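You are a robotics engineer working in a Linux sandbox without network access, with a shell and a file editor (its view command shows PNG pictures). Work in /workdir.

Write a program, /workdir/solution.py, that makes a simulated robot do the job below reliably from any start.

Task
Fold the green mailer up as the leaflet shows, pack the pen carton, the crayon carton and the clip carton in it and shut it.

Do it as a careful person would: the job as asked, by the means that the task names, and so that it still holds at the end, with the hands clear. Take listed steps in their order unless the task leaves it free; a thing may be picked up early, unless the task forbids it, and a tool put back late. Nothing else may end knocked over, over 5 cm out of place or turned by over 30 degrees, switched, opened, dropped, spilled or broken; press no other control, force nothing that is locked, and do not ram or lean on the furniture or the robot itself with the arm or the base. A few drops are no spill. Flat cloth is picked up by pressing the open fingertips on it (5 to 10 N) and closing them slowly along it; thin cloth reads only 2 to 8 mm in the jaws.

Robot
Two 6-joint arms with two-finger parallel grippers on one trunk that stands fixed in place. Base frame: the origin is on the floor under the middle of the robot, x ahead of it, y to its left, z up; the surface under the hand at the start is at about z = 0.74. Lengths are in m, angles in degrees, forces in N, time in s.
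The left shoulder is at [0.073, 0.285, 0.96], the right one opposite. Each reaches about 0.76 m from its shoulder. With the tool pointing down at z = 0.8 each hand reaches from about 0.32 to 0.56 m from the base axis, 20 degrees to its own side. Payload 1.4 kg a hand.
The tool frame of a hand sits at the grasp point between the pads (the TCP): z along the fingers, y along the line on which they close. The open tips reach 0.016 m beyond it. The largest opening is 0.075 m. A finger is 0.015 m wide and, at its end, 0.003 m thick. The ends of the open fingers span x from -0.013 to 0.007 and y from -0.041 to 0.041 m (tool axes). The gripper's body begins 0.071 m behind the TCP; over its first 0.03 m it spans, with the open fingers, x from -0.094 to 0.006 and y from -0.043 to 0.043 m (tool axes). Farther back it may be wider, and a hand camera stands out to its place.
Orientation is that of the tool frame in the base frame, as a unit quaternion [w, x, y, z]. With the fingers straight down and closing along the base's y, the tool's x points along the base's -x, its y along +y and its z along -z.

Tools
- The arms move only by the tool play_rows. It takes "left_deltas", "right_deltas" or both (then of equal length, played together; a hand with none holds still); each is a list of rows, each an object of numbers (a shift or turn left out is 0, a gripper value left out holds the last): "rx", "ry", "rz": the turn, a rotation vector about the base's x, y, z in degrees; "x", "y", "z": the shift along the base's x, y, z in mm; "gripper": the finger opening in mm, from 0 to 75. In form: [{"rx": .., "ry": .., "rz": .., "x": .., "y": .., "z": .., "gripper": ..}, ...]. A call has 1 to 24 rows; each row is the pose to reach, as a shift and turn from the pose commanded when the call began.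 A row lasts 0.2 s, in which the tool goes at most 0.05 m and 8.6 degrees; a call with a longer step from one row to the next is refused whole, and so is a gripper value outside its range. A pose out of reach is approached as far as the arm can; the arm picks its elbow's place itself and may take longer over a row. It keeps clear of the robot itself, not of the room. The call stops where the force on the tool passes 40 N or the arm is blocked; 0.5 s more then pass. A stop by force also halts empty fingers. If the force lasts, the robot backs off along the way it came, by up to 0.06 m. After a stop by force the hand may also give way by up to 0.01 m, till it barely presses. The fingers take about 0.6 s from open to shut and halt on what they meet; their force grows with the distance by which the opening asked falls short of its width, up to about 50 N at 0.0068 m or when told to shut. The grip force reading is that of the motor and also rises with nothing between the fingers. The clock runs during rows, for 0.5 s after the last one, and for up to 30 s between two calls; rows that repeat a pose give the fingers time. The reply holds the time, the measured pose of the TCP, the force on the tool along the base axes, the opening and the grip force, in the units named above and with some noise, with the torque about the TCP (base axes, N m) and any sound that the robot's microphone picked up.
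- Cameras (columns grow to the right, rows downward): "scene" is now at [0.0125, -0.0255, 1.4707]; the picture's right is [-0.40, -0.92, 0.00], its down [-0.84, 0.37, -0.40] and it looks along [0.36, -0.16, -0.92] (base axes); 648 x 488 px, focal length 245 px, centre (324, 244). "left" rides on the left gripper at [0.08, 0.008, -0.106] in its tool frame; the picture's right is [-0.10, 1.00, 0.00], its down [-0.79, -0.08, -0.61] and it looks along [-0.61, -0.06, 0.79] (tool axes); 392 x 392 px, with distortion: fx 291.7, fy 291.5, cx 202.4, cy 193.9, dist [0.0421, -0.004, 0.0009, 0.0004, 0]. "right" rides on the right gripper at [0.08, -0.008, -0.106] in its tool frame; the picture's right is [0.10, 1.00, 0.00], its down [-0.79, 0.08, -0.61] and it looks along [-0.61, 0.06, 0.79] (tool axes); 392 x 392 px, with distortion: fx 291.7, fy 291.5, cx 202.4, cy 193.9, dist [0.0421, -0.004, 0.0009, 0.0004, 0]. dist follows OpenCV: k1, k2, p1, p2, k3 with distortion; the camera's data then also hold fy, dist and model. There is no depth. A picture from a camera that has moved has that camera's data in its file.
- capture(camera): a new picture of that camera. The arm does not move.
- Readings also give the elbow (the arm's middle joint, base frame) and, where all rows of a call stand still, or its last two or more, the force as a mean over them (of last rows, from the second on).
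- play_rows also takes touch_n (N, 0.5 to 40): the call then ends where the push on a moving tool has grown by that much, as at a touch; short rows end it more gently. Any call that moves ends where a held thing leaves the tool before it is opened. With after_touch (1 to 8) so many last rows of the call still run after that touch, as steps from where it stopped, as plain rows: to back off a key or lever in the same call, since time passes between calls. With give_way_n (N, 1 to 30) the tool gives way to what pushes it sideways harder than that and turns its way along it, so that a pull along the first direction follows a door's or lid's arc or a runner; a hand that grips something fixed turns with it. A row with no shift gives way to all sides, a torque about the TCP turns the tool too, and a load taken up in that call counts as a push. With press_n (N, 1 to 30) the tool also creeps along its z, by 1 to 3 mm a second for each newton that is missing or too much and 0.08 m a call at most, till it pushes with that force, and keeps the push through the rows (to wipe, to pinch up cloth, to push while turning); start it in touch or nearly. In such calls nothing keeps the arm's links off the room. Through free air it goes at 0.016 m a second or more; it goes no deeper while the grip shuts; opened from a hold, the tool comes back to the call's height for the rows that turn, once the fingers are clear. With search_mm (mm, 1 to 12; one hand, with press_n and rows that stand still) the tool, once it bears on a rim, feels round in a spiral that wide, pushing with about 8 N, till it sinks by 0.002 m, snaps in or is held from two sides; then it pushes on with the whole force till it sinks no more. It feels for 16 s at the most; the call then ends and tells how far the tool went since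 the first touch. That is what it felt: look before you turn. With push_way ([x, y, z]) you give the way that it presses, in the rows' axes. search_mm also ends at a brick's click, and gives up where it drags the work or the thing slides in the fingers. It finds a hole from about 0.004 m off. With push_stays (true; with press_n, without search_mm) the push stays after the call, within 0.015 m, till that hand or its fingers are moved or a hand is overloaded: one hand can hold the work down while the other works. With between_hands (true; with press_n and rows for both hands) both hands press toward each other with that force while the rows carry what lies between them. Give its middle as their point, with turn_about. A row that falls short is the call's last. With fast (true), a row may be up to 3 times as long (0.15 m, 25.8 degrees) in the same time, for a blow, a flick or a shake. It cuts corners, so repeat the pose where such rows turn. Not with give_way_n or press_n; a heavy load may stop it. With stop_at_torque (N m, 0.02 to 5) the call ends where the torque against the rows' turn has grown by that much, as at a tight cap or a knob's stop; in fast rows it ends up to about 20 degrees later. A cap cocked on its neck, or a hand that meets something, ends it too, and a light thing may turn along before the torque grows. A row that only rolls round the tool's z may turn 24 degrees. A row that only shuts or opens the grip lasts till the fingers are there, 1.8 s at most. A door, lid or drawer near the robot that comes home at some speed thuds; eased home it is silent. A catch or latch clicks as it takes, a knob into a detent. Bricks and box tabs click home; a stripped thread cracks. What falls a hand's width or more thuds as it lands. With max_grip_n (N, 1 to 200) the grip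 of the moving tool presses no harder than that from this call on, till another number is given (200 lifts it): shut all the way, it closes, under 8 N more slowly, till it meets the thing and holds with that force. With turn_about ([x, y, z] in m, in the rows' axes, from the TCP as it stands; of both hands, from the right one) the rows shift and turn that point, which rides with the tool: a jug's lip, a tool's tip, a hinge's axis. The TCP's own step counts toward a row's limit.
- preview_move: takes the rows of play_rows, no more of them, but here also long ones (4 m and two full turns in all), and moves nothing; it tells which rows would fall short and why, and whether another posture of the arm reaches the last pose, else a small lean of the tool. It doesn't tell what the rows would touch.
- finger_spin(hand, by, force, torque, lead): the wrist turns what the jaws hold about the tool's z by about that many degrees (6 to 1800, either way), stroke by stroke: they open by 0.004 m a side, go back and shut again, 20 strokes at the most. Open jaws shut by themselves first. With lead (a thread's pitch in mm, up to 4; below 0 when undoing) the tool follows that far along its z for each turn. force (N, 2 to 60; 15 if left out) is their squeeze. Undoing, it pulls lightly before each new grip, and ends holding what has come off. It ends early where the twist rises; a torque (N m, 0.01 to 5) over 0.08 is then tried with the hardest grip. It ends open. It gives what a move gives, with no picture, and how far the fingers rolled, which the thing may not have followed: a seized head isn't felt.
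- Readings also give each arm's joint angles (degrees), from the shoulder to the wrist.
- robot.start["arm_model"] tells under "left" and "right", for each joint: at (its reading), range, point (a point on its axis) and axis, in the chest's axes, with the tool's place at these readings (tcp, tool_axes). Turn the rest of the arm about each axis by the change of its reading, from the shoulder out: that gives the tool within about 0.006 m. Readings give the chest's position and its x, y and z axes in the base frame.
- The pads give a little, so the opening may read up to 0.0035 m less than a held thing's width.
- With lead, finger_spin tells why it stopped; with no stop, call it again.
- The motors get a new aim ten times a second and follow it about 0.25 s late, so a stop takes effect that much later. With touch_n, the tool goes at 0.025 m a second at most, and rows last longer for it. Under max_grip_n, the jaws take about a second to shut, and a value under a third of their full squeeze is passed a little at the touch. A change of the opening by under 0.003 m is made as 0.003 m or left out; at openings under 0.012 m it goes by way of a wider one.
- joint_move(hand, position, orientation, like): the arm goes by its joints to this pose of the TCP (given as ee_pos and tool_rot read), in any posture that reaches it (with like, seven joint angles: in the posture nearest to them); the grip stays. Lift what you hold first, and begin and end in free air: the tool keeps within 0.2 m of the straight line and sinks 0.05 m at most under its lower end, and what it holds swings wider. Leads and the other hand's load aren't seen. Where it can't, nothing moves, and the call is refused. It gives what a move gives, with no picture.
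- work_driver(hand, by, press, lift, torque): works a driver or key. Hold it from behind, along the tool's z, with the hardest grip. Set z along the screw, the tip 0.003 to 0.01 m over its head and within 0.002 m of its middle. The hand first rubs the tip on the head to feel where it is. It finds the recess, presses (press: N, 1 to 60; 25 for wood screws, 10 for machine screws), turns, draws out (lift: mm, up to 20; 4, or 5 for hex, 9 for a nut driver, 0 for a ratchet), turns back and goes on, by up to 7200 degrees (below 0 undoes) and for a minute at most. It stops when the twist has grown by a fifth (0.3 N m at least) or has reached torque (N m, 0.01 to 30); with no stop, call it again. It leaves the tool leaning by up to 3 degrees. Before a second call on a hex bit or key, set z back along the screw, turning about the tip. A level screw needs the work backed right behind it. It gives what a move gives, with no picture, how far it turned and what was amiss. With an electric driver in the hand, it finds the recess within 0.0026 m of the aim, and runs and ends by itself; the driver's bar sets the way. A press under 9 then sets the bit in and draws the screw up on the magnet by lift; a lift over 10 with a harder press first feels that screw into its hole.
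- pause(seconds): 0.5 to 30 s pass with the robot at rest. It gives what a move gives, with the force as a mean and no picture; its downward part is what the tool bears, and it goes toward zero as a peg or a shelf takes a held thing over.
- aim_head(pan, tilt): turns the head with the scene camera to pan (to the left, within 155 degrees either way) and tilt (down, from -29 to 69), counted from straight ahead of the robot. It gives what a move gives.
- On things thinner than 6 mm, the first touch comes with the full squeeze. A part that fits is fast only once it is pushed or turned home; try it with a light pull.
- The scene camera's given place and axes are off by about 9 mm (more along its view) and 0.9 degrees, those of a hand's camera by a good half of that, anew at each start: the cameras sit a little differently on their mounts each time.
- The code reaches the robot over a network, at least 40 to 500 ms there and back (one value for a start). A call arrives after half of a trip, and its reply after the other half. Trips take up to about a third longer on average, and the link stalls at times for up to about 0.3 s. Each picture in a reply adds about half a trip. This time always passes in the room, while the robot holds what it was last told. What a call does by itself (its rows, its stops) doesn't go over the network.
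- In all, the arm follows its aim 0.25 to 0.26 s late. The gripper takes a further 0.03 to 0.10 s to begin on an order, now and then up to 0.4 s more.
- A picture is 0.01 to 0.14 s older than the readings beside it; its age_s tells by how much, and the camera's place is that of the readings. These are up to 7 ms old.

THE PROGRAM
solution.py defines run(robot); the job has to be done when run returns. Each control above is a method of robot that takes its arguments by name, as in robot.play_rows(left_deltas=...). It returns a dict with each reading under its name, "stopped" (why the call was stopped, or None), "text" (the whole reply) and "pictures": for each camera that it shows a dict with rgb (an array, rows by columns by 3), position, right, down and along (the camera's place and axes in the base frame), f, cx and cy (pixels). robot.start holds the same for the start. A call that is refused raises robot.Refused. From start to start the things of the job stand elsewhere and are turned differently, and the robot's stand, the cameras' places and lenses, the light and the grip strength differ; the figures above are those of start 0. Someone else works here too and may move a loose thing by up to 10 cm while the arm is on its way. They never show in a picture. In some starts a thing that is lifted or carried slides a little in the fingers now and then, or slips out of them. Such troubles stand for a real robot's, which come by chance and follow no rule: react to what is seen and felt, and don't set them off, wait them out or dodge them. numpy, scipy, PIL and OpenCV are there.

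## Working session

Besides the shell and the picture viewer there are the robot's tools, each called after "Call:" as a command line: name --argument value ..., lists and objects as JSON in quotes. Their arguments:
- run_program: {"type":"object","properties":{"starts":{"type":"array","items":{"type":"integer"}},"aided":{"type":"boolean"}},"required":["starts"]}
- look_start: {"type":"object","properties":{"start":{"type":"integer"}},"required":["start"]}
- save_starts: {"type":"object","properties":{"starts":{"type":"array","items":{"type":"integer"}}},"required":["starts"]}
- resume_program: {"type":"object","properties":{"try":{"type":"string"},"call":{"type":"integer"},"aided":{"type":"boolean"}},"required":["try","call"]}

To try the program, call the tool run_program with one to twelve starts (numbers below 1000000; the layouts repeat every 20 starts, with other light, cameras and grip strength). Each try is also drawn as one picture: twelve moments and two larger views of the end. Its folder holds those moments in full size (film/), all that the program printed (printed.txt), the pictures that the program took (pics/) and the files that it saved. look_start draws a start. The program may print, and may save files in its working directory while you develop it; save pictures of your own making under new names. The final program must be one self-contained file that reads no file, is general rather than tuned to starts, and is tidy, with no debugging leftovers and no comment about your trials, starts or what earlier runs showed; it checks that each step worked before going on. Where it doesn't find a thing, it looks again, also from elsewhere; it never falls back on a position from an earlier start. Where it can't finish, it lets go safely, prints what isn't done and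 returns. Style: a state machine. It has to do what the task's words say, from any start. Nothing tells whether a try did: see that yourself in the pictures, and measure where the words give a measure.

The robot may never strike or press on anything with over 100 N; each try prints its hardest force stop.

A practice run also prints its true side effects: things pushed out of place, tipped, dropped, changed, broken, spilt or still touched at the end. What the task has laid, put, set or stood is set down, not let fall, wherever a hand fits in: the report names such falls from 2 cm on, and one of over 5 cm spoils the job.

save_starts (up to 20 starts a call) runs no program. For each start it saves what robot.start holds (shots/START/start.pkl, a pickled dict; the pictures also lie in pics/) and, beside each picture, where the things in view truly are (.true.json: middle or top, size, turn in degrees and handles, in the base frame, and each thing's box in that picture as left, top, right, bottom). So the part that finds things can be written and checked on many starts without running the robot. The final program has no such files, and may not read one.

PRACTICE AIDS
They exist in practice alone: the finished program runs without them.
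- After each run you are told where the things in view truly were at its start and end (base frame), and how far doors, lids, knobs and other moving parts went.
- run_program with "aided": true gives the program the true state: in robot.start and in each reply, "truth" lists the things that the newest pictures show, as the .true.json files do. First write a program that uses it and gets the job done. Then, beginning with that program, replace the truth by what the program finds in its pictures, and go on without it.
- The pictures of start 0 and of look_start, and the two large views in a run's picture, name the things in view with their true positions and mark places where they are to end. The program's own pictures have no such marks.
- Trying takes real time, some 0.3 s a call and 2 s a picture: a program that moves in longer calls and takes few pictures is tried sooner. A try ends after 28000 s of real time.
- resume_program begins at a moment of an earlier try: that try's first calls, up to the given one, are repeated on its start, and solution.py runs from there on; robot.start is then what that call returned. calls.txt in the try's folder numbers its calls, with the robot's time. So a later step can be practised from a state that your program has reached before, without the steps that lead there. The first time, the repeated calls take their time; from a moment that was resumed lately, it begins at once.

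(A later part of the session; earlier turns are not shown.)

```bash
cd /workdir && cat src/e_steps.py src/f_walls.py src/g_sides.py src/i_lid.py
```

```text
# ------------------------------------------------------------------- the job

CORNER_TILT = {'front': (90, 0, 52), 'back': (-84, 0, 55)}


def mirrored(hand, u, out, z):
    """A point `out` mm from the middle line toward this hand's side."""
    return vec(u, SIDE[hand] * out, z)


def lean(hand, yaw, ahead, inward):
    """Tool axes as given for the right hand, mirrored for the left one."""
    return aim(-SIDE[hand] * yaw, ahead, -SIDE[hand] * inward)


def pointing(way, camera_side):
    """Tool axes with the fingers along `way` and the camera toward `camera_side`."""
    z = unit(vec(*way))
    x = unit(vec(*camera_side) - z * (z @ camera_side))
    return np.c_[x, np.cross(z, x), z]


def blend(x, *knots):
    """Linear interpolation between knots (x, value, ...)."""
    knots = np.array(knots, float)
    return vec(*(np.interp(x, knots[:, 0], column) for column in knots.T[1:]))


def rest_angle(bent):
    """Where a crease springs back to after it was bent this far."""
    return np.sign(bent) * 0.575 * max(abs(bent) - 12, 0)


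def on_wall(hinge, angle, radius, v):
    """A point on a wall that turns about the line u = hinge, and the way it moves there.

    The angle counts from the +u direction upward.
    """
    a = np.radians(angle)
    return vec(hinge + radius * np.cos(a), v, BOARD / 2 + radius * np.sin(a)), vec(-np.sin(a), 0, np.cos(a))


class Job:
    def __init__(self, robot):
        self.robot = robot
        self.sight = Sight(robot.start)
        self.hands = Hands(robot, self.sight)

    def picture(self, camera):
        picture = self.robot.capture(camera=camera)['pictures'][camera]
        return self.sight.view(camera, picture, self.hands.joints())

    def look(self, cameras=('scene',), expect=None, spread=8):
        self.sight.loosen(self.sight.pose.copy())
        self.sight.expect(expect or {}, spread)
        return self.sight.fit([self.picture(c) for c in cameras])

    @staticmethod
    def aside(hand):
        return Goal(mirrored(hand, -40, 260, 170), lean(hand, 70, 0, 30), 75)

    def park(self):
        self.hands.swing(**{h: self.aside(h) for h in HANDS})

    def survey(self):
        self.sight.loosen((330, -40, 0))
        self.hands.reply = self.robot.aim_head(pan=0, tilt=62)
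        self.hands.swing(**{h: Goal(mirrored(h, -40, 330, 200), lean(h, 70, 0, 20), 75) for h in HANDS})
        view = self.picture('scene')
        score, pose = self.sight.search(view, np.radians(np.arange(-32, 33, 4)))
        self.sight.loosen(pose)
        self.sight.fit([view])

    def calibrate(self):
        stations = [((-20, 190, 150), (0, 0, 15)), ((130, 130, 70), (0, 25, 10)), ((10, 230, 60), (0, 0, 10)),
                    ((0, 130, 120), (0, 10, 50)), ((30, 150, 90), (-70, 0, 45)), ((-60, 130, 60), (90, 10, 10)),
                    ((0, 150, 70), (80, 10, 30))]
        shots = []
        for place, tilt in stations:
            self.hands.swing(**{h: Goal(mirrored(h, *place), lean(h, *tilt), 75) for h in HANDS})
            shots.append([self.picture(h) for h in HANDS])
        for k, hand in enumerate(HANDS):
            self.sight.fit_fingertips(hand, [views[k] for views in shots], self.hands.opening(hand))
        self.sight.fit(shots[0], (30, 25, 20, 14, 10, 7, 5, 4, 3))
        for views in shots[1:]:
            self.sight.fit(views)

    def hold(self, hand, u, out, tilt, force=20, brace=(0, 0)):
        axes, spot = lean(hand, *tilt), mirrored(hand, u, out, BOARD)
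        self.hands.swing(**{hand: Goal(spot + 120 * UP, axes, 0)})
        self.hands.move(**{hand: Goal(spot + 8 * UP, axes, 0)})
        self.hands.move(**{hand: [Goal(spot, axes, 0), Goal(spot, axes, 0, force=-8 * UP)]}, speed=25)
        self.hands.press(hand, vec(*brace, -force))

    def unhold(self, hand, *way):
        """Let go of the mailer, leaving straight up or by way of these points."""
        self.hands.ease(hand)
        if way:
            axes = self.hands.tool(hand)[1]
            self.hands.move(**{hand: [Goal(point, axes, 0) for point in way]})
        else:
            self.lift(hand, height=120)
        self.hands.resync(hand)

    def lift(self, *hands, height=110):
        paths = {}
        for hand in hands:
            p, R = self.hands.tool(hand, planned=True)
            tip, grip = p + R @ TIP, self.hands.arms[hand].grip
            paths[hand] = [Goal(tip, R, grip), Goal(tip + 8 * UP, R, grip), Goal((*tip[:2], height), R, grip)]
        self.hands.move(**paths)

    def drag(self, pose, press=4.0, friction=0.45):
        origin, axes = self.hands.frame()
        shift, yaw = axes.T @ (vec(*pose[:2], TABLE_Z) - origin), pose[2] - self.sight.pose[2]
        spots = {hand: mirrored(hand, -10, 95, BOARD) for hand in HANDS}
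        tilt = {hand: lean(hand, 80, 5, 15) for hand in HANDS}
        self.hands.swing(**{h: Goal(spots[h] + 100 * UP, tilt[h], 0) for h in HANDS})
        self.hands.move(**{h: Goal(spots[h] + 8 * UP, tilt[h], 0) for h in HANDS})
        self.hands.move(**{h: [Goal(spots[h], tilt[h], 0), Goal(spots[h], tilt[h], 0, force=-press * UP)]
                           for h in HANDS}, speed=25)
        ends = {h: spin(UP * yaw) @ (self.hands.tip(h) * (1, 1, 0) + BOARD * UP) + shift for h in HANDS}
        for _ in range(3):
            misses = {h: (ends[h] - self.hands.tip(h)) * (1, 1, 0) for h in HANDS}
            if max(np.linalg.norm(miss) for miss in misses.values()) < 8:
                break
            self.hands.move(**{h: Goal(ends[h], spin(UP * yaw) @ tilt[h], 0,
                                       force=press * (friction * miss / max(np.linalg.norm(miss), 8) - UP))
                               for h, miss in misses.items()}, speed=80)
            friction += 0.1
        self.lift(*HANDS)
        self.sight.loosen(pose)

    def carry(self, hand, grasp, pose):
        """Slide the mailer to this pose with the hand that has it in this grasp."""
        self.sight.loosen(pose)
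        self.hands.move(**{hand: grasp}, speed=60, rate=15)

    def sweep(self, hand, goal_at, start, end, step=18, most=6.0):
        """Push a flap from angle to angle, following it and pushing harder where it stalls.

        goal_at(angle, extra) is the finger's goal with `extra` newtons more than usual.
        """
        angles = np.arange(start - 30, end + 20, 1.0)
        tips = np.array([goal_at(a, 0).tip for a in angles])
        angle, extra = start, 0.0
        for _ in range(int((end - start) / step) + 7):
            aimed = min(angle + step, end + 2)
            goal = goal_at(aimed, extra)
            self.hands.move(**{hand: goal}, speed=80)
            angle = angles[np.linalg.norm(tips - self.hands.tip(hand, goal.finger), axis=1).argmin()]
            self.note(f'  a{angle:.0f}/{aimed:.0f}+{extra:.1f}', hand, goal.finger, ('scene',))
            if angle > end - 3:
                break
            extra = np.clip(extra + 0.15 * (aimed - angle - 2), -2, most)
        return angle

    def peel(self, hand, edge, inward, length, axes, grip, top=45, push=6.5, lift=2.5):
        """Lift a flat flap by the friction of a finger that is pushed against its edge."""
        edge, d = vec(*edge, 0), vec(*inward, 0)
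        finger = -int(np.sign(axes[:, 1] @ d))

        def go(*steps, **how):
            self.hands.move(**{hand: [Goal(tip, axes, grip, finger, force) for tip, force in steps]}, **how)
            return self.hands.tip(hand, finger)
        free, start = np.zeros(3), edge - 7 * d
        go((start - 3 * d + 40 * UP, free), (start + 8 * UP, free))
        edge[2] = go((start, free), (start, -2 * UP), speed=25)[2]
        self.note('landed', hand, finger)
        go(*[(edge + 2 * d, 0.4 * push * d - 2 * UP)] * 2)
        self.note('slid', hand, finger)
        edge = go(*[(edge + 2 * d, push * d - 2.5 * UP)] * 2)
        self.note('engaged', hand, finger)
        path = []
        for t in np.radians(np.arange(7.5, top + 1, 7.5)):
            out, up = -d * np.cos(t) + UP * np.sin(t), d * np.sin(t) + UP * np.cos(t)
            path.append((edge + length * d + length * out, -push * out + lift * up))
        tip = go(*path)
        self.note('peeled', hand, finger)
        return tip, finger


    # -- front and back wall

    def free_wing(self):
        """Peel the right lid wing up a little, so that a finger can get under it."""
        self.hold('left', 188, 40, (80, 25, 20), 18, (0, -2.5))
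        axes = lean('right', 0, 10, 10)
        self.hands.swing(right=Goal((190, -165, 80), axes, 60, -1))
        self.look(('scene', 'right'))
        tip, finger = self.peel('right', (194, -154.5), (0, 1), 62, axes, 60)
        self.hands.move(right=[Goal(p, axes, 60, finger) for p in (tip, (194, -162, tip[2]))], speed=80)
        self.look(('scene', 'right'), {'right lid wing': 14})

    @staticmethod
    def fork(hinge, angle, force=0.0, v=-101, grip=20):
        """The right hand's lower finger under the lid, which is raised about this hinge."""
        p, n = on_wall(hinge, angle, 172 - hinge, v)
        way = blend(angle, (0, 0.15, 0.82, -0.55), (45, 0, 0.87, -0.5))
        return Goal(p + 2 * n, pointing(way, np.cross(n, way)), grip, -1, force * n)

    def scoop(self):
        axes = self.fork(0, 0).axes
        self.hands.swing(right=Goal((178, -190, 60), axes, 36, -1))
        self.hands.move(right=Goal((178, -176, 12), axes, 36, -1))
        self.hands.move(right=Goal((178, -168, 4), axes, 36, -1), speed=25)
        self.hands.move(right=Goal((172, -103, 6), axes, 20, -1), speed=60)
        self.note('under', 'right', -1)

    def crease_front(self):
        """With the front wall held down, lift all the rest, so that the wall stays raised."""
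        self.hold('left', -95, 20, (72, 0, 25), 16)
        self.look()
        self.hands.move(right=[self.fork(-56.5, a, 1.5) for a in (10, 25, 45, 66)])
        self.note('up', 'right', -1, ('scene',))
        self.hands.move(right=[self.fork(-56.5, a) for a in (45, 25, 12)])
        self.unhold('left')
        self.look(('scene',), {'front wall': 22})

    def lift_back(self):
        self.hold('left', -25, -55, (85, 20, 22), 19)
        self.look()
        self.hands.move(right=[self.fork(56.5, a, 2 + a / 100) for a in (30, 50, 70, 90, 104)], speed=80)
        self.note('up', 'right', -1, ('scene',))
        self.hands.move(right=[self.fork(56.5, 80), self.fork(56.5, 50, grip=40), self.fork(56.5, 50, v=-190, grip=40)])
        self.look(('scene', 'right'), {'back wall': 50})

    @staticmethod
    def behind_back(angle, force=0.0, v=-58, radius=68, ahead=0.0):
        p, n = on_wall(56.5, angle, radius, v)
        way = blend(angle, (40, 0.03, 0.9, -0.4), (90, -0.25, 0.8, -0.52), (130, -0.33, 0.67, -0.67)) + (ahead, 0, 0)
        return Goal(p - 7 * n, pointing(way, np.cross(UP, way)), 0, 0, force * (n + 0.2 * vec(n[2], 0, -n[0])))

    def bend_back(self):
        start, push = self.sight.angles['back wall'], self.behind_back

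        def pushing(angle, extra=0.0):
            return push(angle, extra + blend(angle, (start, 0), (108, 2.5), (120, 6), (135, 8), (160, 9))[0])
        self.hands.swing(right=push(start, 0, -205, 85, 0.17))
        self.hands.move(right=[push(start - 14, 0, -170, 72, 0.15), push(start - 14)], speed=80)
        self.hands.move(right=[pushing(a) for a in (70, 90, 108)])
        self.sweep('right', pushing, 108, 138, step=11)
        self.hands.move(right=[push(125), push(100), push(72), push(60, 0, -180, 80, 0.2)])
        self.unhold('left')
        self.park()
        self.look(('scene', 'left', 'right'), {'back wall': 68, 'lid': -12})

    def flatten_front(self):
        """Push the front wall up by its edge and over onto the floor, so that it stays upright."""
        self.hold('left', 22, 4, (80, 1, 34), 19, (-2, 0))
        self.look()
        start = self.sight.angles['front wall']
        depth = min(73 * np.sin(np.radians(start)) - 4, 16)

        def push(angle, extra=None, back=0, up=0):
            p, n = on_wall(-56.5, 180 - angle, 73, -66)
            n, out = -n, unit(p - vec(-56.5, -66, BOARD / 2))
            axes = lean('right', 90, *blend(angle, (20, 18, 18), (45, 25, 22), (100, 28, 25), (140, 18, 22)))
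            way = axes[:, 2] if axes[:, 2] @ n < 0 else -out
            normal, inward, deep = blend(angle, (start, 0, 2.5, depth), (start + 15, 2.5, 3.5, depth),
                                         (50, 3.6, 2.5, depth), (70, 4, 0, 16), (100, 4.5, -0.5, 16),
                                         (135, 7, -1.2, 16), (150, 10, -1.5, 16))
            force = 0 * n if extra is None else (normal + extra) * n - inward * out
            return Goal(p - 1.5 * n + deep * way - vec(back, 0, -up), axes, blend(angle, (45, 50), (90, 34))[0], 1, force)
        self.hands.swing(right=push(start, back=10, up=50))
        self.hands.move(right=push(start, back=10), speed=60)
        self.hands.move(right=[push(start), push(start, 0)], speed=50)
        self.note('engaged', 'right', 1)
        self.hands.move(right=[push(a, 0) for a in np.linspace(start, 80, 8)[1:]])
        self.note('up', 'right', 1, ('scene',))
        self.look(expect={'front wall': 72})
        self.hands.move(right=[push(a, 0) for a in (95, 110, 125)], speed=80)
        self.look(expect={'front wall': 118})
        self.hands.move(right=[push(a, 0) for a in (135, 146)], speed=80)
        self.note('over', 'right', 1, ('scene',))
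        self.ckpt('over')
        self.hands.press('right', vec(6, 0, -19))
        self.note('flat', 'right', 1, ('scene',))
        self.hands.ease('right')
        self.note('eased', 'right', 1, ('scene',))
        self.hands.move(right=[push(120, -4), push(100, -4), push(88)], speed=80)
        self.hands.move(right=push(75, back=10), speed=25)
        self.hands.move(right=push(75, back=15, up=70))
        self.hands.resync('right')

    # -- ears and side walls

    @staticmethod
    def on_front(angle, grip, down=0.0, off=0.0):
        """The left hand's near pad on the front wall's outer face, from above."""
        p, n = on_wall(-56.5, 180 - angle, 46, 63)
        return Goal(p + (1.5 + off) * n, turn(0, angle - 90, 0) @ lean('left', 90, 0, 26), grip, -1, -down * UP)

    def grip_front(self):
        stand = self.sight.angles['front wall']
        astride, above = self.on_front(stand, 44, off=18), self.on_front(stand, 44, off=18)
        above.tip -= 70 * above.axes[:, 2]
        self.hands.swing(left=above)
        self.hands.move(left=astride, speed=60)
        self.hands.move(left=[self.on_front(stand, 12, off=4), self.on_front(stand, 0, 4)], speed=25)
        self.carry('left', self.on_front(83, 0), (376, -30, 0))
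        self.hands.move(left=self.on_front(83, 0, 10))
        self.note('gripped', 'left', -1, ('scene',))

    def leave_front(self):
        clear = self.on_front(83, 30, off=12)
        clear.tip -= 60 * clear.axes[:, 2]
        self.hands.move(left=[self.on_front(83, 0), self.on_front(83, 30, off=12), clear], speed=60)

    @staticmethod
    def on_corner(hand, wall, angle, grip, force=(0, 0, 0), out=80, off=0.0):
        """The fingers, from the side, astride of an end wall; the outer pad is `off` mm from it."""
        ahead = AHEAD[wall]
        p, n = on_wall(56.5, angle, 50, SIDE[hand] * out)
        p = (p - (1.5 + off) * n) * (ahead, 1, 0) + 51 * UP
        axes = turn(0, ahead * min(90 - angle, 12), 0) @ lean(hand, *CORNER_TILT[wall])
        return Goal(p, axes, grip, -SIDE[hand], force)

    def grip_back(self):
        """Take the back wall by its left end, and stand it upright."""
        stand = self.sight.angles['back wall']
        self.hands.swing(left=self.on_corner('left', 'back', stand, 60, out=190, off=30))
        self.hands.move(left=self.on_corner('left', 'back', stand, 60, out=84, off=30), speed=80)
        self.note('astride', 'left', -1, ('scene', 'left'))
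        self.hands.move(left=[self.on_corner('left', 'back', 76, 24, out=84, off=3),
                              self.on_corner('left', 'back', 81, 0, -3 * UP, 84)], speed=40)
        self.hands.move(left=self.on_corner('left', 'back', 81, 0, -10 * UP, 84))
        self.note('gripped', 'left', -1, ('scene', 'left'))

    def fold_ear(self, hand, wall):
        """Push an ear round the corner and pinch it flat onto its wall, which is held upright."""
        ahead, ear = AHEAD[wall], f'{hand} {wall} ear'
        start, axes = self.sight.angles[ear], self.on_corner(hand, wall, 90, 0).axes

        def push(angle, force=0.0, radius=33):
            p, R = ride(ear, {f'{wall} wall': 84, ear: angle}, mirrored(hand, ahead * 105, 100 + radius, -3), np.eye(3))
            return Goal(p, axes, blend(angle, (20, 0), (75, 58))[0], SIDE[hand], force * R[:, 2])
        behind = push(start)
        behind.tip[0] = ahead * (max(ahead * push(start, radius=r).tip[0] for r in (0, 51)) + 27)
        self.hands.swing(**{hand: [Goal(behind.tip + mirrored(hand, 0, 35, z), axes, 0) for z in (80, 30)]})
        self.hands.move(**{hand: behind}, speed=80)
        self.hands.move(**{hand: [push(a, 1.5 + max(a, 0) / 90) for a in np.linspace(start, 90, 7)[1:]]}, speed=80)
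        self.note('in', hand, SIDE[hand], ('scene',))
        self.hands.move(**{hand: [push(a, 3) for a in (110, 130, 145)]}, speed=60)
        self.note('round', hand, SIDE[hand], ('scene',))
        self.hands.move(**{hand: [self.on_corner(hand, wall, 83, 24, mirrored(hand, 0, -2, 0), 76),
                                  self.on_corner(hand, wall, 83, 4)]}, speed=30)
        self.hands.move(**{hand: [self.on_corner(hand, wall, 83, 0, -8 * UP)] * 2})
        self.note('pinched', hand, 0, ('scene', hand))

    def leave_corner(self, hand, wall, stand=83):
        """Draw the hand out sideways, the outer finger keeping the wall at this angle to the last."""
        self.hands.move(**{hand: [self.on_corner(hand, wall, stand, 0), self.on_corner(hand, wall, stand, 12),
                                  self.on_corner(hand, wall, stand, 34, out=86)]}, speed=25)
        self.hands.move(**{hand: self.on_corner(hand, wall, stand, 44, out=112)}, speed=25)
        self.hands.move(**{hand: self.on_corner(hand, wall, stand, 44, out=150)})

    def leave_back(self):
        self.hands.move(left=[self.on_corner('left', 'back', 81, 0, out=84), self.on_corner('left', 'back', 81, 30, out=84, off=13),
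                              self.on_corner('left', 'back', 81, 30, out=185, off=13)], speed=80)

    @staticmethod
    def on_side(hand, outer, total, radius, tilt, grip, force=0.0, drag=0.0):
        """The inner finger on an inner wall, which is folded over its outer wall by `total`."""
        top = np.clip(total - 35, total * 0.4, 95)
        angles = {f'{hand} outer wall': outer, f'{hand} wall top': top, f'{hand} inner wall': total - top}
        p, R = ride(f'{hand} inner wall', angles, mirrored(hand, -3, 183 + radius, 0), np.eye(3))
        return Goal(p, lean(hand, 0, blend(tilt, (30, 32), (48, 24))[0], tilt), grip, -SIDE[hand], force * R[:, 2] + drag * SIDE[hand] * R[:, 1])

    def raise_side(self, hand, grasp, pivot):
        """While the other hand rocks the mailer about the line `pivot` mm from its middle, get under a side flap."""
        holder, axes = OTHER[hand], lean(hand, 0, 24, 48)
        R, on_table = turn(4.5 * SIDE[hand], 0, 0), mirrored(holder, 0, pivot, 0)
        rocked = Goal(on_table + R @ (grasp.tip - on_table) + 2 * UP, R @ grasp.axes, grasp.grip, grasp.finger)
        self.hands.swing(**{hand: Goal(mirrored(hand, -8, 280, 70), axes, 0)})
        self.hands.move(**{hand: Goal(mirrored(hand, -8, 270, 14), axes, 0), holder: rocked}, speed=80)
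        self.note('rocked', hand, 0, ('scene',))
        self.hands.move(**{hand: [Goal(mirrored(hand, -8, out, 9), axes, 0) for out in (262, 232)]}, speed=60)
        self.hands.move(**{hand: self.on_side(hand, 12, 0, 52, 48, 0, 0.7), holder: grasp}, speed=40)
        self.note('under', hand, 0, ('scene',))
        self.hands.move(**{hand: [self.on_side(hand, *step) for step in (
            (30, 0, 48, 48, 0, 1.2), (55, 0, 42, 48, 0, 1.3), (78, 0, 40, 48, 0, 1.3), (90, 15, 38, 48, 25, 1.7))]}, speed=80)
        self.note('up', hand, 0, ('scene',))

    def fold_side(self, hand):
        """Roll the inner wall over the ears and pinch it home."""
        self.hands.move(**{hand: [self.on_side(hand, 90, 50, 38, 48, 55, 1.8),
                                  self.on_side(hand, 90, 75, 40, 42, 62, 2, 0.5)]}, speed=80)
        self.look()
        for step in ((95, 45, 24, 58, 2.2, 1), (115, 52, 8, 57, 2, 1.2), (140, 58, 0, 48, 2, 1.2),
                     (160, 61, 0, 32, 1.5, 1), (172, 62, 0, 18, 1, 1), (180, 62, 0, 0)):
            self.hands.move(**{hand: self.on_side(hand, 90, *step)}, speed=60)
            self.note(str(step[0]), hand, -SIDE[hand], ('scene',))

    @staticmethod
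    def on_rim(hand, u=-4, z=15, ahead=32, grip=0, down=0.0):
        """The fingers astride of a finished side wall."""
        return Goal(mirrored(hand, u, 100, z), lean(hand, 0, ahead, 0), grip, 0, -down * UP)

    def latch(self, hand):
        """Ease the pinch and work the inner wall down till its tabs click into their slots."""
        self.hands.sounds.clear()
        for _ in range(3):
            self.hands.move(**{hand: [self.on_rim(hand, down=5)] * 4}, options={'max_grip_n': 4})
            self.hands.move(**{hand: [self.on_rim(hand, u, 13, ahead, down=8) for u, ahead in ((8, 38), (-10, 28), (-4, 32))]},
                            speed=40, rate=15)
            self.note('wiggled', hand, 0, ('scene',))
            if 'click' in ' '.join(self.hands.sounds):
                break
        self.hands.move(**{hand: [self.on_rim(hand, 10, 22, 40, 16), self.on_rim(hand, 10, 12, 40, 16, 12)]}, speed=25)
        self.note('seated', hand, 0, ('scene',))
        self.hands.move(**{hand: [self.on_rim(hand, 0, 24, 32, 16)] + [self.on_rim(hand, 0, 24, 32)] * 3}, speed=40, options={'max_grip_n': 200})

    # -- the lid

    @staticmethod
    def on_lid(hand, lid, grip, force=(0, 0, 0), out=74, off=0.0):
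        """The fingers, from the side, astride of the lid; the rear pad is `off` mm behind it."""
        p, _ = ride('lid', {'back wall': 90, 'lid': lid}, mirrored(hand, 190, out, -off), np.eye(3))
        return Goal(p, turn(0, -lid, 0) @ lean(hand, -84, 0, 58), grip, -SIDE[hand], force)

    def grip_lid(self, hand):
        stand = self.sight.angles['lid']
        self.hands.swing(**{hand: self.on_lid(hand, stand, 60, out=190, off=24)})
        self.hands.move(**{hand: self.on_lid(hand, stand, 60, out=80, off=24)}, speed=80)
        self.hands.move(**{hand: [self.on_lid(hand, stand, 16, out=80, off=5), self.on_lid(hand, stand, 0, out=80)]}, speed=30)
        self.hands.move(**{hand: self.on_lid(hand, -12, 0, -6 * UP, 80)}, speed=40)
        self.note('gripped', hand, 0, ('scene',))

    @staticmethod
    def on_tuck(lid, tuck, force=0.0, radius=45, v=-45, off=3.0, drag=0.0):
        """The right hand's shut fingers on the tuck flap's outer face."""
        p, R = ride('tuck flap', {'back wall': 90, 'lid': lid, 'tuck flap': tuck}, (239.3 + radius, v, -off), np.eye(3))
        way = blend(lid + tuck, (0, -0.08, 0.8, -0.6), (60, -0.03, 0.7, -0.7), (100, 0.1, 0.65, -0.75), (160, 0.38, 0.65, -0.66))
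        return Goal(p, pointing(way, vec(0, -1, -1)), 0, 0, force * R[:, 2] + drag * R[:, 0])

    @staticmethod
    def round_tuck(lid, tuck, grip, out=65, off=0.0, force=0.0):
        """The right hand's fingers, from the side, astride of the tuck flap."""
        p, R = ride('tuck flap', {'back wall': 90, 'lid': lid, 'tuck flap': tuck}, (275, -out, -off), np.eye(3))
        return Goal(p, turn(0, -lid - tuck, 0) @ lean('right', -86, 0, 58), grip, 1, force * R[:, 2])

    def bend_tuck(self, lid=-12):
        start = self.sight.angles['tuck flap']
        self.hands.swing(right=self.round_tuck(lid, start, 50, 130, 22))
        self.hands.move(right=self.round_tuck(lid, start, 50, off=22), speed=80)
        self.hands.move(right=[self.round_tuck(lid, start, 14, off=5), self.round_tuck(lid, start, 0)], speed=30)
        for tuck in (20, 40, 60, 80, 100):
            self.hands.move(right=self.round_tuck(lid, tuck, 0, force=1))
            self.note(f'tuck {tuck}', 'right', 1, ('scene',))
        self.hands.move(right=[self.round_tuck(lid, 90, 0), self.round_tuck(lid, 62, 0), self.round_tuck(lid, 58, 30, off=12),
                               self.round_tuck(lid, 58, 30, 130, 12)], speed=80)

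    def fold_wing(self, hand, lid=-12, grip=0):
        wing = f'{hand} lid wing'
        start, axes = self.sight.angles[wing], self.on_lid(hand, lid, 0).axes

        def push(angle, force=0.0, radius=36):
            p, R = ride(wing, {'back wall': 90, 'lid': lid, wing: angle}, mirrored(hand, 190, 92 + radius, -3), np.eye(3))
            return Goal(p, axes, blend(angle, (20, 0), (75, 60))[0], SIDE[hand], force * R[:, 2])
        behind = push(start)
        behind.tip[0] = push(0).tip[0] + 27
        self.hands.swing(**{hand: Goal(behind.tip + mirrored(hand, 0, 60, 30), axes, 0)})
        self.hands.move(**{hand: behind}, speed=80)
        self.hands.move(**{hand: [push(a, 1.5 + max(a, 0) / 90) for a in np.linspace(start, 90, 7)[1:]]}, speed=80)
        self.note('in', hand, SIDE[hand], ('scene',))
        self.hands.move(**{hand: [push(a, 3) for a in (110, 130, 145)]}, speed=60)
        self.note('round', hand, SIDE[hand], ('scene',))
        self.hands.move(**{hand: [self.on_lid(hand, lid, max(grip, 26), mirrored(hand, 0, -2, 0), 64),
                                  self.on_lid(hand, lid, max(grip, 4), out=64)]}, speed=30)
        self.hands.move(**{hand: [self.on_lid(hand, lid, grip, (0, 0, 0 if grip else -6), 64)] * 2})
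        self.note('pinched', hand, 0, ('scene',))

    def leave_lid(self, hand, lid=-12):
        self.hands.move(**{hand: [self.on_lid(hand, lid, 20, out=66), self.on_lid(hand, lid, 44, out=76, off=3)]}, speed=25)
        self.hands.move(**{hand: self.on_lid(hand, lid, 50, out=105, off=8)}, speed=25)
        self.hands.move(**{hand: self.on_lid(hand, lid, 50, out=170, off=8)})

    @staticmethod
    def behind_lid(lid, force=0.0, radius=48, v=35, off=4.0):
        """The left hand's shut fingers on the lid's outer face."""
        p, R = ride('lid', {'back wall': 90, 'lid': lid}, (129.5 + radius, v, -off), np.eye(3))
        way = blend(lid, (0, -0.25, -0.8, -0.52), (45, -0.05, -0.72, -0.7), (90, 0, -0.6, -0.8))
        return Goal(p, pointing(way, np.cross(way, UP)), 0, 0, force * R[:, 2])
```

```bash
cd /workdir && cat src/c_sight.py dev/harness.py dev/mk2.py dev/w9.py
```

```text
# -------------------------------------------------------------------- seeing

class View:
    """One picture, with the pose of its camera as last estimated."""

    def __init__(self, name, picture, joints):
        self.name, self.joints = name, joints
        self.rgb = cv2.GaussianBlur(np.asarray(picture['rgb'], np.float32), (0, 0), 0.6)
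        self.focal = vec(picture['f'], picture.get('fy', picture['f']))
        self.centre = vec(picture['cx'], picture['cy'])
        self.k1, self.k2 = picture['dist'][:2] if 'dist' in picture else (0, 0)
        axes = np.c_[picture['right'], picture['down'], picture['along']]
        self.given = Rotation.from_matrix(axes).as_matrix(), 1000 * vec(*picture['position'])
        self.R, self.eye = self.given
        self.slack = np.zeros(6)
        r, g, b = self.rgb.transpose(2, 0, 1)
        self.light = (r + g + b) / 3
        self.green = (g - (2 * r + b) / 3) / (r + g + b + 20)

    def project(self, points):
        local = (points - self.eye) @ self.R
        xy = local[..., :2] / np.maximum(local[..., 2:], 1)
        r2 = np.minimum((xy ** 2).sum(-1, keepdims=True), 3)
        return xy * (1 + self.k1 * r2 + self.k2 * r2 ** 2) * self.focal + self.centre

    def rays(self, pixels):
        bent = xy = (pixels - self.centre) / self.focal
        for _ in range(3):
            r2 = np.minimum((xy ** 2).sum(-1, keepdims=True), 3)
            xy = bent / (1 + self.k1 * r2 + self.k2 * r2 ** 2)
        return np.concatenate([xy, np.ones_like(xy[..., :1])], -1) @ self.R.T

    def inside(self, pixels, margin=0):
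        size = vec(*self.light.shape[::-1])
        return ((pixels > margin) & (pixels < size - 1 - margin)).all(-1)

    @staticmethod
    def sample(image, pixels):
        return map_coordinates(image, [pixels[..., 1], pixels[..., 0]], order=1, mode='nearest')


class Sight:
    """Joint estimate of the cameras' and arms' errors and of the mailer's state.

    The mailer's outline is matched to the pictures. That calibrates the robot
    while the blank lies flat, and afterwards tracks its pose and its creases.
    """
    SCENE, POSE, FOLDS = slice(0, 6), slice(30, 33), slice(33, 33 + len(HINGES))
    JOINTS = {'left': slice(6, 12), 'right': slice(18, 24)}
    MOUNT = {'left': slice(12, 18), 'right': slice(24, 30)}
    SLACK = np.r_[[1.5] * 3, np.radians([0.4] * 3)]
    GREEN = 0.045

    def __init__(self, start):
        arm = np.r_[np.radians([1.2, 3, 3, 3.5, 2, 2.5]), [5] * 3, np.radians([0.5] * 3)]
        spread = np.r_[[8] * 3, np.radians([0.7] * 3), arm, arm, 1, 1, 0.01, [0.05] * len(HINGES)]
        self.x, self.cov = np.zeros(len(spread)), np.diag(spread ** 2)
        self.mount = {}
        for hand in HANDS:
            R_cam, eye = View(hand, start['pictures'][hand], None).given
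            p, R = read_pose(start, hand)
            self.mount[hand] = R.T @ R_cam, R.T @ (eye - p)

    @property
    def pose(self):
        return self.x[self.POSE]

    @property
    def angles(self):
        return dict(zip(HINGES, self.x[self.FOLDS]))

    def shape(self):
        return Shape(self.pose, self.angles)

    def offsets(self, hand):
        return self.x[self.JOINTS[hand]]

    def reset(self, index, value, spread):
        self.x[index] = value
        self.cov[index, :] = self.cov[:, index] = 0
        self.cov[index, index] = spread ** 2

    def expect(self, angles, spread):
        for name, angle in angles.items():
            self.reset(self.FOLDS.start + HINGES.index(name), angle, spread)

    def loosen(self, pose):
        for i, spread in enumerate((15, 15, 0.1)):
            self.reset(self.POSE.start + i, pose[i], spread)

    def view(self, name, picture, joints):
        """A View, with the joint angles that belong to a hand camera's given pose."""
        view = View(name, picture, dict(joints))
        if name in HANDS:
            R = view.given[0] @ self.mount[name][0].T
            view.joints[name] = inverse(name, view.given[1] - R @ self.mount[name][1], R, joints[name])[0]
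        self.place(view)
        return view

    def place(self, view):
        """Set the view's camera pose; return its twists by state and by slack."""
        twists = np.zeros((len(self.x), 6))
        if view.name == 'scene':
            e = self.x[self.SCENE]
            view.R, view.eye = spin(e[3:]) @ view.given[0], view.given[1] + e[:3]
            twists[self.SCENE] = np.vstack([twist_along(np.eye(3)), twist_about(np.eye(3), view.eye)])
            return twists, np.zeros((6, 6))
        hand, e = view.name, self.x[self.MOUNT[view.name]]
        p, R, points, axes = forward(hand, view.joints[hand] + self.offsets(hand))
        p, R = p + view.slack[:3], spin(view.slack[3:]) @ R
        view.R, view.eye = R @ spin(e[3:]) @ self.mount[hand][0], p + R @ (self.mount[hand][1] + e[:3])
        view.tool = p, R
        twists[self.JOINTS[hand]] = twist_about(axes, points)
        twists[self.MOUNT[hand]] = np.vstack([twist_along(R.T), twist_about(R.T, view.eye)])
        return twists, np.vstack([twist_along(np.eye(3)), twist_about(np.eye(3), p)])

    def hidden(self, view):
        """Mask of the pixels in which the arms may stand."""
        mask = np.zeros(view.light.shape, np.uint8)
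        for hand in HANDS:
            if hand == view.name:
                continue
            p, R, joints, _ = forward(hand, view.joints[hand] + self.offsets(hand))
            links = [(joints[1], joints[2], 55), (joints[2], joints[3], 50), (joints[3], joints[4], 45),
                     (joints[4], p + R @ vec(-44, 0, -85), 52), (p + R @ vec(-30, 0, -60), p, 22),
                     (p + R @ vec(0, 0, -100), p + R @ vec(80, 0, -106), 18)]
            for a, b, radius in links:
                for point in np.linspace(a, b, 14):
                    depth = (point - view.eye) @ view.R[:, 2]
                    if depth > 60:
                        at = np.clip(view.project(point), -2000, 2000).astype(int)
                        cv2.circle(mask, tuple(at.tolist()), int(view.focal[0] * radius / depth), 1, -1)
        return mask

    # -- matching the outline

    def match(self, view, shape, reach):
        """Look for the outline within `reach` mm of where the shape puts it.

        Gives, per edge point found: its panel, the miss in px, and the miss's
        gradient by a twist of that point.
        """
        points, out, normal = shape.edges()
        pixels = view.project(points)
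        depth = (points - view.eye) @ view.R[:, 2]
        tangent = unit(view.project(points + np.cross(normal, out)) - pixels)
        across = tangent @ vec([0, 1], [-1, 0])
        slope = np.stack([((view.project(points + e) - pixels) * across).sum(1) for e in np.eye(3)], 1)
        sign = np.sign((slope * out).sum(1))[:, None]
        across, slope = across * sign, slope * sign
        lean = (slope * normal).sum(1)
        points = points + normal * np.sign(lean)[:, None] * BOARD / 2
        pixels, rim = view.project(points), np.abs(lean) * BOARD
        keep = np.flatnonzero(view.inside(pixels, 4) & (depth > 60))
        keep = keep[view.mask[pixels[keep, 1].astype(int), pixels[keep, 0].astype(int)] == 0]
        for px in (1.5, 4):
            keep = keep[shape.hit(view.eye, view.rays(pixels[keep] + px * across[keep]))[0] < 0]
        keep = keep[shape.hit(view.eye, view.rays(pixels[keep] - (rim[keep, None] + 2) * across[keep]))[0] >= 0]
        if not len(keep):
            return np.zeros(0, int), np.zeros(0), np.zeros((0, 6)), 0
        limit = np.clip(reach * view.focal[0] / depth[keep], 2, 40)
        steps = np.arange(-np.ceil(limit.max()) - 1, limit.max() + 1.5, 0.5)
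        line = pixels[keep, None] + steps[None, :, None] * across[keep, None]

        def along(image, shift):
            return view.sample(image, line + np.reshape(shift, (-1, 1, 1)) * across[keep, None])
        rise = along(view.light, 0.6) - along(view.light, -0.6)
        plausible = ((along(view.green, -2 - rim[keep]) > self.GREEN) & (along(view.green, 2) < self.GREEN)
                     & (np.abs(steps) <= limit[:, None]) & view.inside(line, 3))
        best = np.clip(np.argmax(rise * plausible, 1), 1, len(steps) - 2)
        rows = np.arange(len(keep))
        a, b, c = (rise[rows, best + k] for k in (-1, 0, 1))
        found = plausible[rows, best] & (b > 5) & (b >= a) & (b >= c)
        miss = steps[best] + 0.25 * (a - c) / np.minimum(a - 2 * b + c, -1e-6)
        wrench = np.hstack([slope, np.cross(points, slope)])[keep]
        return EDGE_PANEL[keep][found], miss[found], wrench[found], len(keep)

    def fit(self, views, reaches=(14, 10, 7, 5, 4, 3, 3)):
        """Update the estimate from these views; gives the share of outline that fits."""
        n, prior = len(self.x), self.x.copy()
        weight = np.zeros((n + 6 * len(views),) * 2)
        weight[:n, :n] = np.linalg.inv(self.cov)
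        weight[n:, n:] = np.diag(np.tile(self.SLACK, len(views)) ** -2)
        for view in views:
            self.place(view)
            view.mask = self.hidden(view)
        for reach in reaches:
            shape = self.shape()
            pose_twists, fold_twists = shape.twists()
            H = weight.copy()
            g = weight @ np.r_[prior - self.x, -np.ravel([v.slack for v in views])]
            fitting = sought = 0
            for k, view in enumerate(views):
                twists, slack_twists = self.place(view)
                panel, miss, wrench, count = self.match(view, shape, reach)
                J = np.zeros((len(miss), len(H)))
                J[:, :n] = -wrench @ twists.T
                J[:, n + 6 * k:n + 6 * k + 6] = -wrench @ slack_twists.T
                J[:, self.POSE] = wrench @ pose_twists.T
                J[:, self.FOLDS] = wrench @ fold_twists.T * CARRIERS[panel]
                scale = np.maximum(np.linalg.norm(wrench[:, :3], axis=1) * reach / 4, 0.4)
                w = 1 / (1 + (miss / scale) ** 2) / (2 * scale) ** 2
                H += J.T @ (J * w[:, None])
                g += J.T @ (w * miss)
                view.fitting = fitting_here = int((np.abs(miss) < 2 * scale).sum())
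                view.sought = count
                fitting, sought = fitting + fitting_here, sought + count
            step = np.linalg.solve(H, g)
            self.x += step[:n]
            for k, view in enumerate(views):
                view.slack += step[n + 6 * k:n + 6 * k + 6]
        self.cov = np.linalg.inv(H)[:n, :n]
        for view in views:
            self.place(view)
        return fitting / max(sought, 30)

    def search(self, view, yaws, cell=4.0):
        """Coarse pose of the mailer, by laying its outline over the table's green."""
        xs, ys = np.meshgrid(np.arange(-100, 1000, cell), np.arange(-700, 700, cell), indexing='ij')
        grid = np.stack([xs, ys, np.full_like(xs, TABLE_Z)], -1)
        pixels = view.project(grid)
        light, green = view.sample(view.light, pixels), view.sample(view.green, pixels) > self.GREEN
        seen = view.inside(pixels) & (view.sample(self.hidden(view), pixels) == 0)
        bare = ~green & (light > 0.6 * np.percentile(light[seen], 85))
        evidence = np.float32(seen * (green * 1.0 - bare))
        rays, pad, best = grid.reshape(-1, 3) - view.eye, 60, (-np.inf, None)
        for yaw in yaws:
            cover = Shape((*self.pose[:2], yaw), self.angles).hit(view.eye, rays)[0] >= 0
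            score = cv2.matchTemplate(np.pad(evidence, pad), np.float32(cover.reshape(xs.shape)), cv2.TM_CCORR)
            shift = (vec(*np.unravel_index(score.argmax(), score.shape)) - pad) * cell
            best = max(best, (score.max() / cover.sum(), vec(*self.pose[:2] + shift, yaw)), key=lambda b: b[0])
        return best

    def fit_fingertips(self, hand, views, opening):
        """Correct a hand camera's mount by where its own fingertips show."""
        view = views[0]
        image = np.median([v.rgb[..., 1] for v in views], 0)
        self.place(view)
        tips = np.array([view.tool[0] + view.tool[1] @ vec(5, s * (opening / 2 + 1.5), 16) for s in (-1, 1)])
        seen = [find_fingertip(image, guess) for guess in view.project(tips)]
        if any(pixel is None for pixel in seen):
            return False
        prior, part = self.x.copy(), self.MOUNT[hand]
        for _ in range(3):
            twists = self.place(view)[0][part]
            J = np.zeros((4, len(self.x)))
            for i, tw in enumerate(twists):
                moved = tips - 1e-3 * (tw[:3] + np.cross(tw[3:], tips))
                J[:, part.start + i] = (view.project(moved) - view.project(tips)).ravel() / 1e-3
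            miss = (seen - view.project(tips)).ravel() + J @ (self.x - prior)
            gain = self.cov @ J.T @ np.linalg.inv(J @ self.cov @ J.T + 0.6 ** 2 * np.eye(4))
            self.x = prior + gain @ miss
        self.cov -= gain @ J @ self.cov
        return True


def find_fingertip(image, guess, half=34):
    """The upper end of the dark finger near a guessed pixel, or None."""
    x0, y0 = np.round(guess).astype(int) - half
    window = cv2.resize(np.float32(image[y0:y0 + 2 * half + 12, x0:x0 + 2 * half]), None, fx=4, fy=4)
    ground, finger = np.median(window[:half * 2]), np.percentile(window, 4)
    _, labels, stats, _ = cv2.connectedComponentsWithStats(np.uint8(window < (ground + finger) / 2))
    rooted = [i for i in np.unique(labels[-1]) if i and stats[i, cv2.CC_STAT_TOP] > 0]
    if not rooted or ground - finger < 15:
        return None
    rows, cols = np.nonzero(labels == max(rooted, key=lambda i: stats[i, cv2.CC_STAT_AREA]))
    top = rows < rows.min() + 8
    return vec(x0, y0) + (vec(cols[top].mean(), rows.min()) + 0.5) / 4 - 0.5


import pickle
np.set_printoptions(precision=1,suppress=True,linewidth=170)
class Count:
    def __init__(s,r): s.r=r;s.n=0;s.start=r.start;s.Refused=r.Refused;s.truth={};s.log=[]
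    def __getattr__(s,k):
        def f(**kw):
            s.n+=1;r=getattr(s.r,k)(**kw)
            if k=='capture':
                for t in r.get('truth',[]): s.truth[t['name'].replace('green mailer ','')]=t
            elif k!='preview_move':
                s.truth={}
                odd={a:b for a,b in r.items() if a not in s.start and 'allow' not in a and 'mean' not in a and 'pressing' not in a and a not in('truth','stops so far','stopped','text','pictures')}
                if odd: print('  !!',s.n,str(odd)[:230])
            return r
        return f
AB=lambda n:''.join(w[0] for w in n.split()) if n!='lid' else 'lid'
class Dev(Job):
    states={};shots=[];verbose=True
    def ckpt(s,name):
        d={k:v for k,v in vars(s).items() if k not in('robot','sight','hands')}
        s.states[name]=pickle.dumps(dict(n=s.robot.n,sight=vars(s.sight),arms={h:vars(a) for h,a in s.hands.arms.items()},reply=dict(s.hands.reply,pictures=None,truth=None),job=d))
        pickle.dump(s.states,open('states.pkl','wb'))
    def picture(s,c):
        r=s.robot.capture(camera=c);p=r['pictures'][c];j=s.hands.joints()
        s.shots.append(dict(n=s.robot.n,name=c,pic=p,joints=j,truth=r.get('truth'),x=s.sight.x.copy(),cov=s.sight.cov.copy(),mount=s.sight.mount,grip={h:s.hands.opening(h) for h in HANDS}))
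        return s.sight.view(c,p,j)
    def tr(s): return {n:t['now'] for n,t in s.robot.truth.items() if 'now' in t}
    def tline(s):
        b=s.robot.truth.get('green mailer')
        return ' '.join(f'{AB(n)}={a:.0f}' for n,a in sorted(s.tr().items()) if abs(a)>1.5)+(f" @{b['centre'][0]*1000:.0f},{b['centre'][1]*1000:.0f},{b['yaw']+90:.0f}"+(f" tilt{b['tilt']}" if b['tilt'] else '') if b else '')
    def note(s,tag,hand,finger=0,cams=None):
        if not s.verbose: return
        for c in cams or (hand,): s.picture(c)
        print(tag,s.tline(),'|',hand[0],s.hands.tip(hand,finger),'F',s.felt(hand),f'g{s.hands.opening(hand):.0f}')
    def felt(s,hand):
        H=s.hands;q=read_joints(H.reply,hand);qc=inverse(hand,*H.arms[hand].cmd,q)[0];p,R,P,A=forward(hand,q)
        w=1/(JOINT_DRAG*JOINT_STIFFNESS);J=np.cross(A,p+R@TIP-P)
        return H.frame()[1].T@np.linalg.lstsq(J*w[:,None],(qc-q)*JOINT_STIFFNESS*w,rcond=None)[0]
    def tlook(s,tag,cams=('scene',),kw=None):
        "pose from the pictures, angles from the truth"
        V=[s.picture(c) for c in cams];s.sight.expect({n:a for n,a in s.sight.angles.items()},3);s.sight.expect(kw or {},8);s.sight.expect(s.tr(),0.5);s.sight.loosen(s.sight.pose.copy());f=s.sight.fit(V,(20,14,10,7,5,4,3,3))
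        print(tag,s.tline(),'| est',s.sight.pose*[1,1,57.3],round(f,2),' '.join(f'{AB(n)}~{a:.0f}' for n,a in s.sight.angles.items() if n not in s.tr() and abs(a)>2))
    def look(s,cameras=('scene',),expect=None,spread=8):
        if AIDED: return s.tlook('  look',cameras,expect)
        return Job.look(s,cameras,expect,spread)
AIDED=True
def run(robot):
    r=Count(robot)
    if STATE:
        d=pickle.loads(STATE);r.n=d['n'];r.start=d['reply']
        j=Dev.__new__(Dev);j.robot=r;j.sight=Sight.__new__(Sight);vars(j.sight).update(d['sight']);j.hands=Hands(r,j.sight);vars(j).update(d['job'])
        for h in HANDS: vars(j.hands.arms[h]).update(d['arms'][h])
    else: j=Dev(r)
    try: job(j)
    except Trouble as e: print('TROUBLE',e)
    finally: pickle.dump(j.shots,open('shots.pkl','wb'))

def frame(z,x):
    z=unit(vec(*z));x=vec(*x);x=unit(x-z*(x@z));return np.c_[x,np.cross(z,x),z]
def preview(j,**paths):
    "paths: hand -> list of (tip, axes); short rows are returned"
    H=j.hands;d={}
    for h,P in paths.items():
        d[h+'_deltas']=[];c=H.arms[h].cmd
        for tip,R in P:
            p,R=forward(h,H.posture(h,Goal(tip,R,0)))[:2]
            d[h+'_deltas'].append(dict(zip(('x','y','z','rx','ry','rz'),np.r_[p-c[0],np.degrees(rotvec(R@c[1].T))].tolist())))
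    return j.robot.preview_move(**d)
import sys,glob,pickle
a=sys.argv[1:]
src=''.join(open(f).read() for f in sorted(glob.glob('src/*.py'))+['dev/harness.py',f'dev/{a[0]}.py'])
st=None
if len(a)>1:
    run=glob.glob(f'runs/{a[1]}*')[0];st=pickle.load(open(run+'/states.pkl','rb'))[a[2]];print('resume',run.split('/')[1],pickle.loads(st)['n'])
open('solution.py','w').write(src+f'\nSTATE={st!r}\n')
def job(j):
    j.verbose=True;H=j.hands
    j.grip_lid('left');j.look()
    j.bend_tuck();j.look();j.ckpt('tuck')
    j.fold_wing('right');j.ckpt('rw')
    H.move(left=[j.on_lid('left',-12,0,out=80),j.on_lid('left',-12,36,out=80,off=15),j.on_lid('left',-12,36,out=185,off=15)],speed=80);j.look()
    j.fold_wing('left',grip=12);j.leave_lid('left');j.look();j.leave_lid('right');j.park();j.look(('scene','left','right'));j.ckpt('wings')
```

```bash
cd /workdir && python3 dev/mk2.py w9 085 box
```

```text
resume 085_start8 326
```

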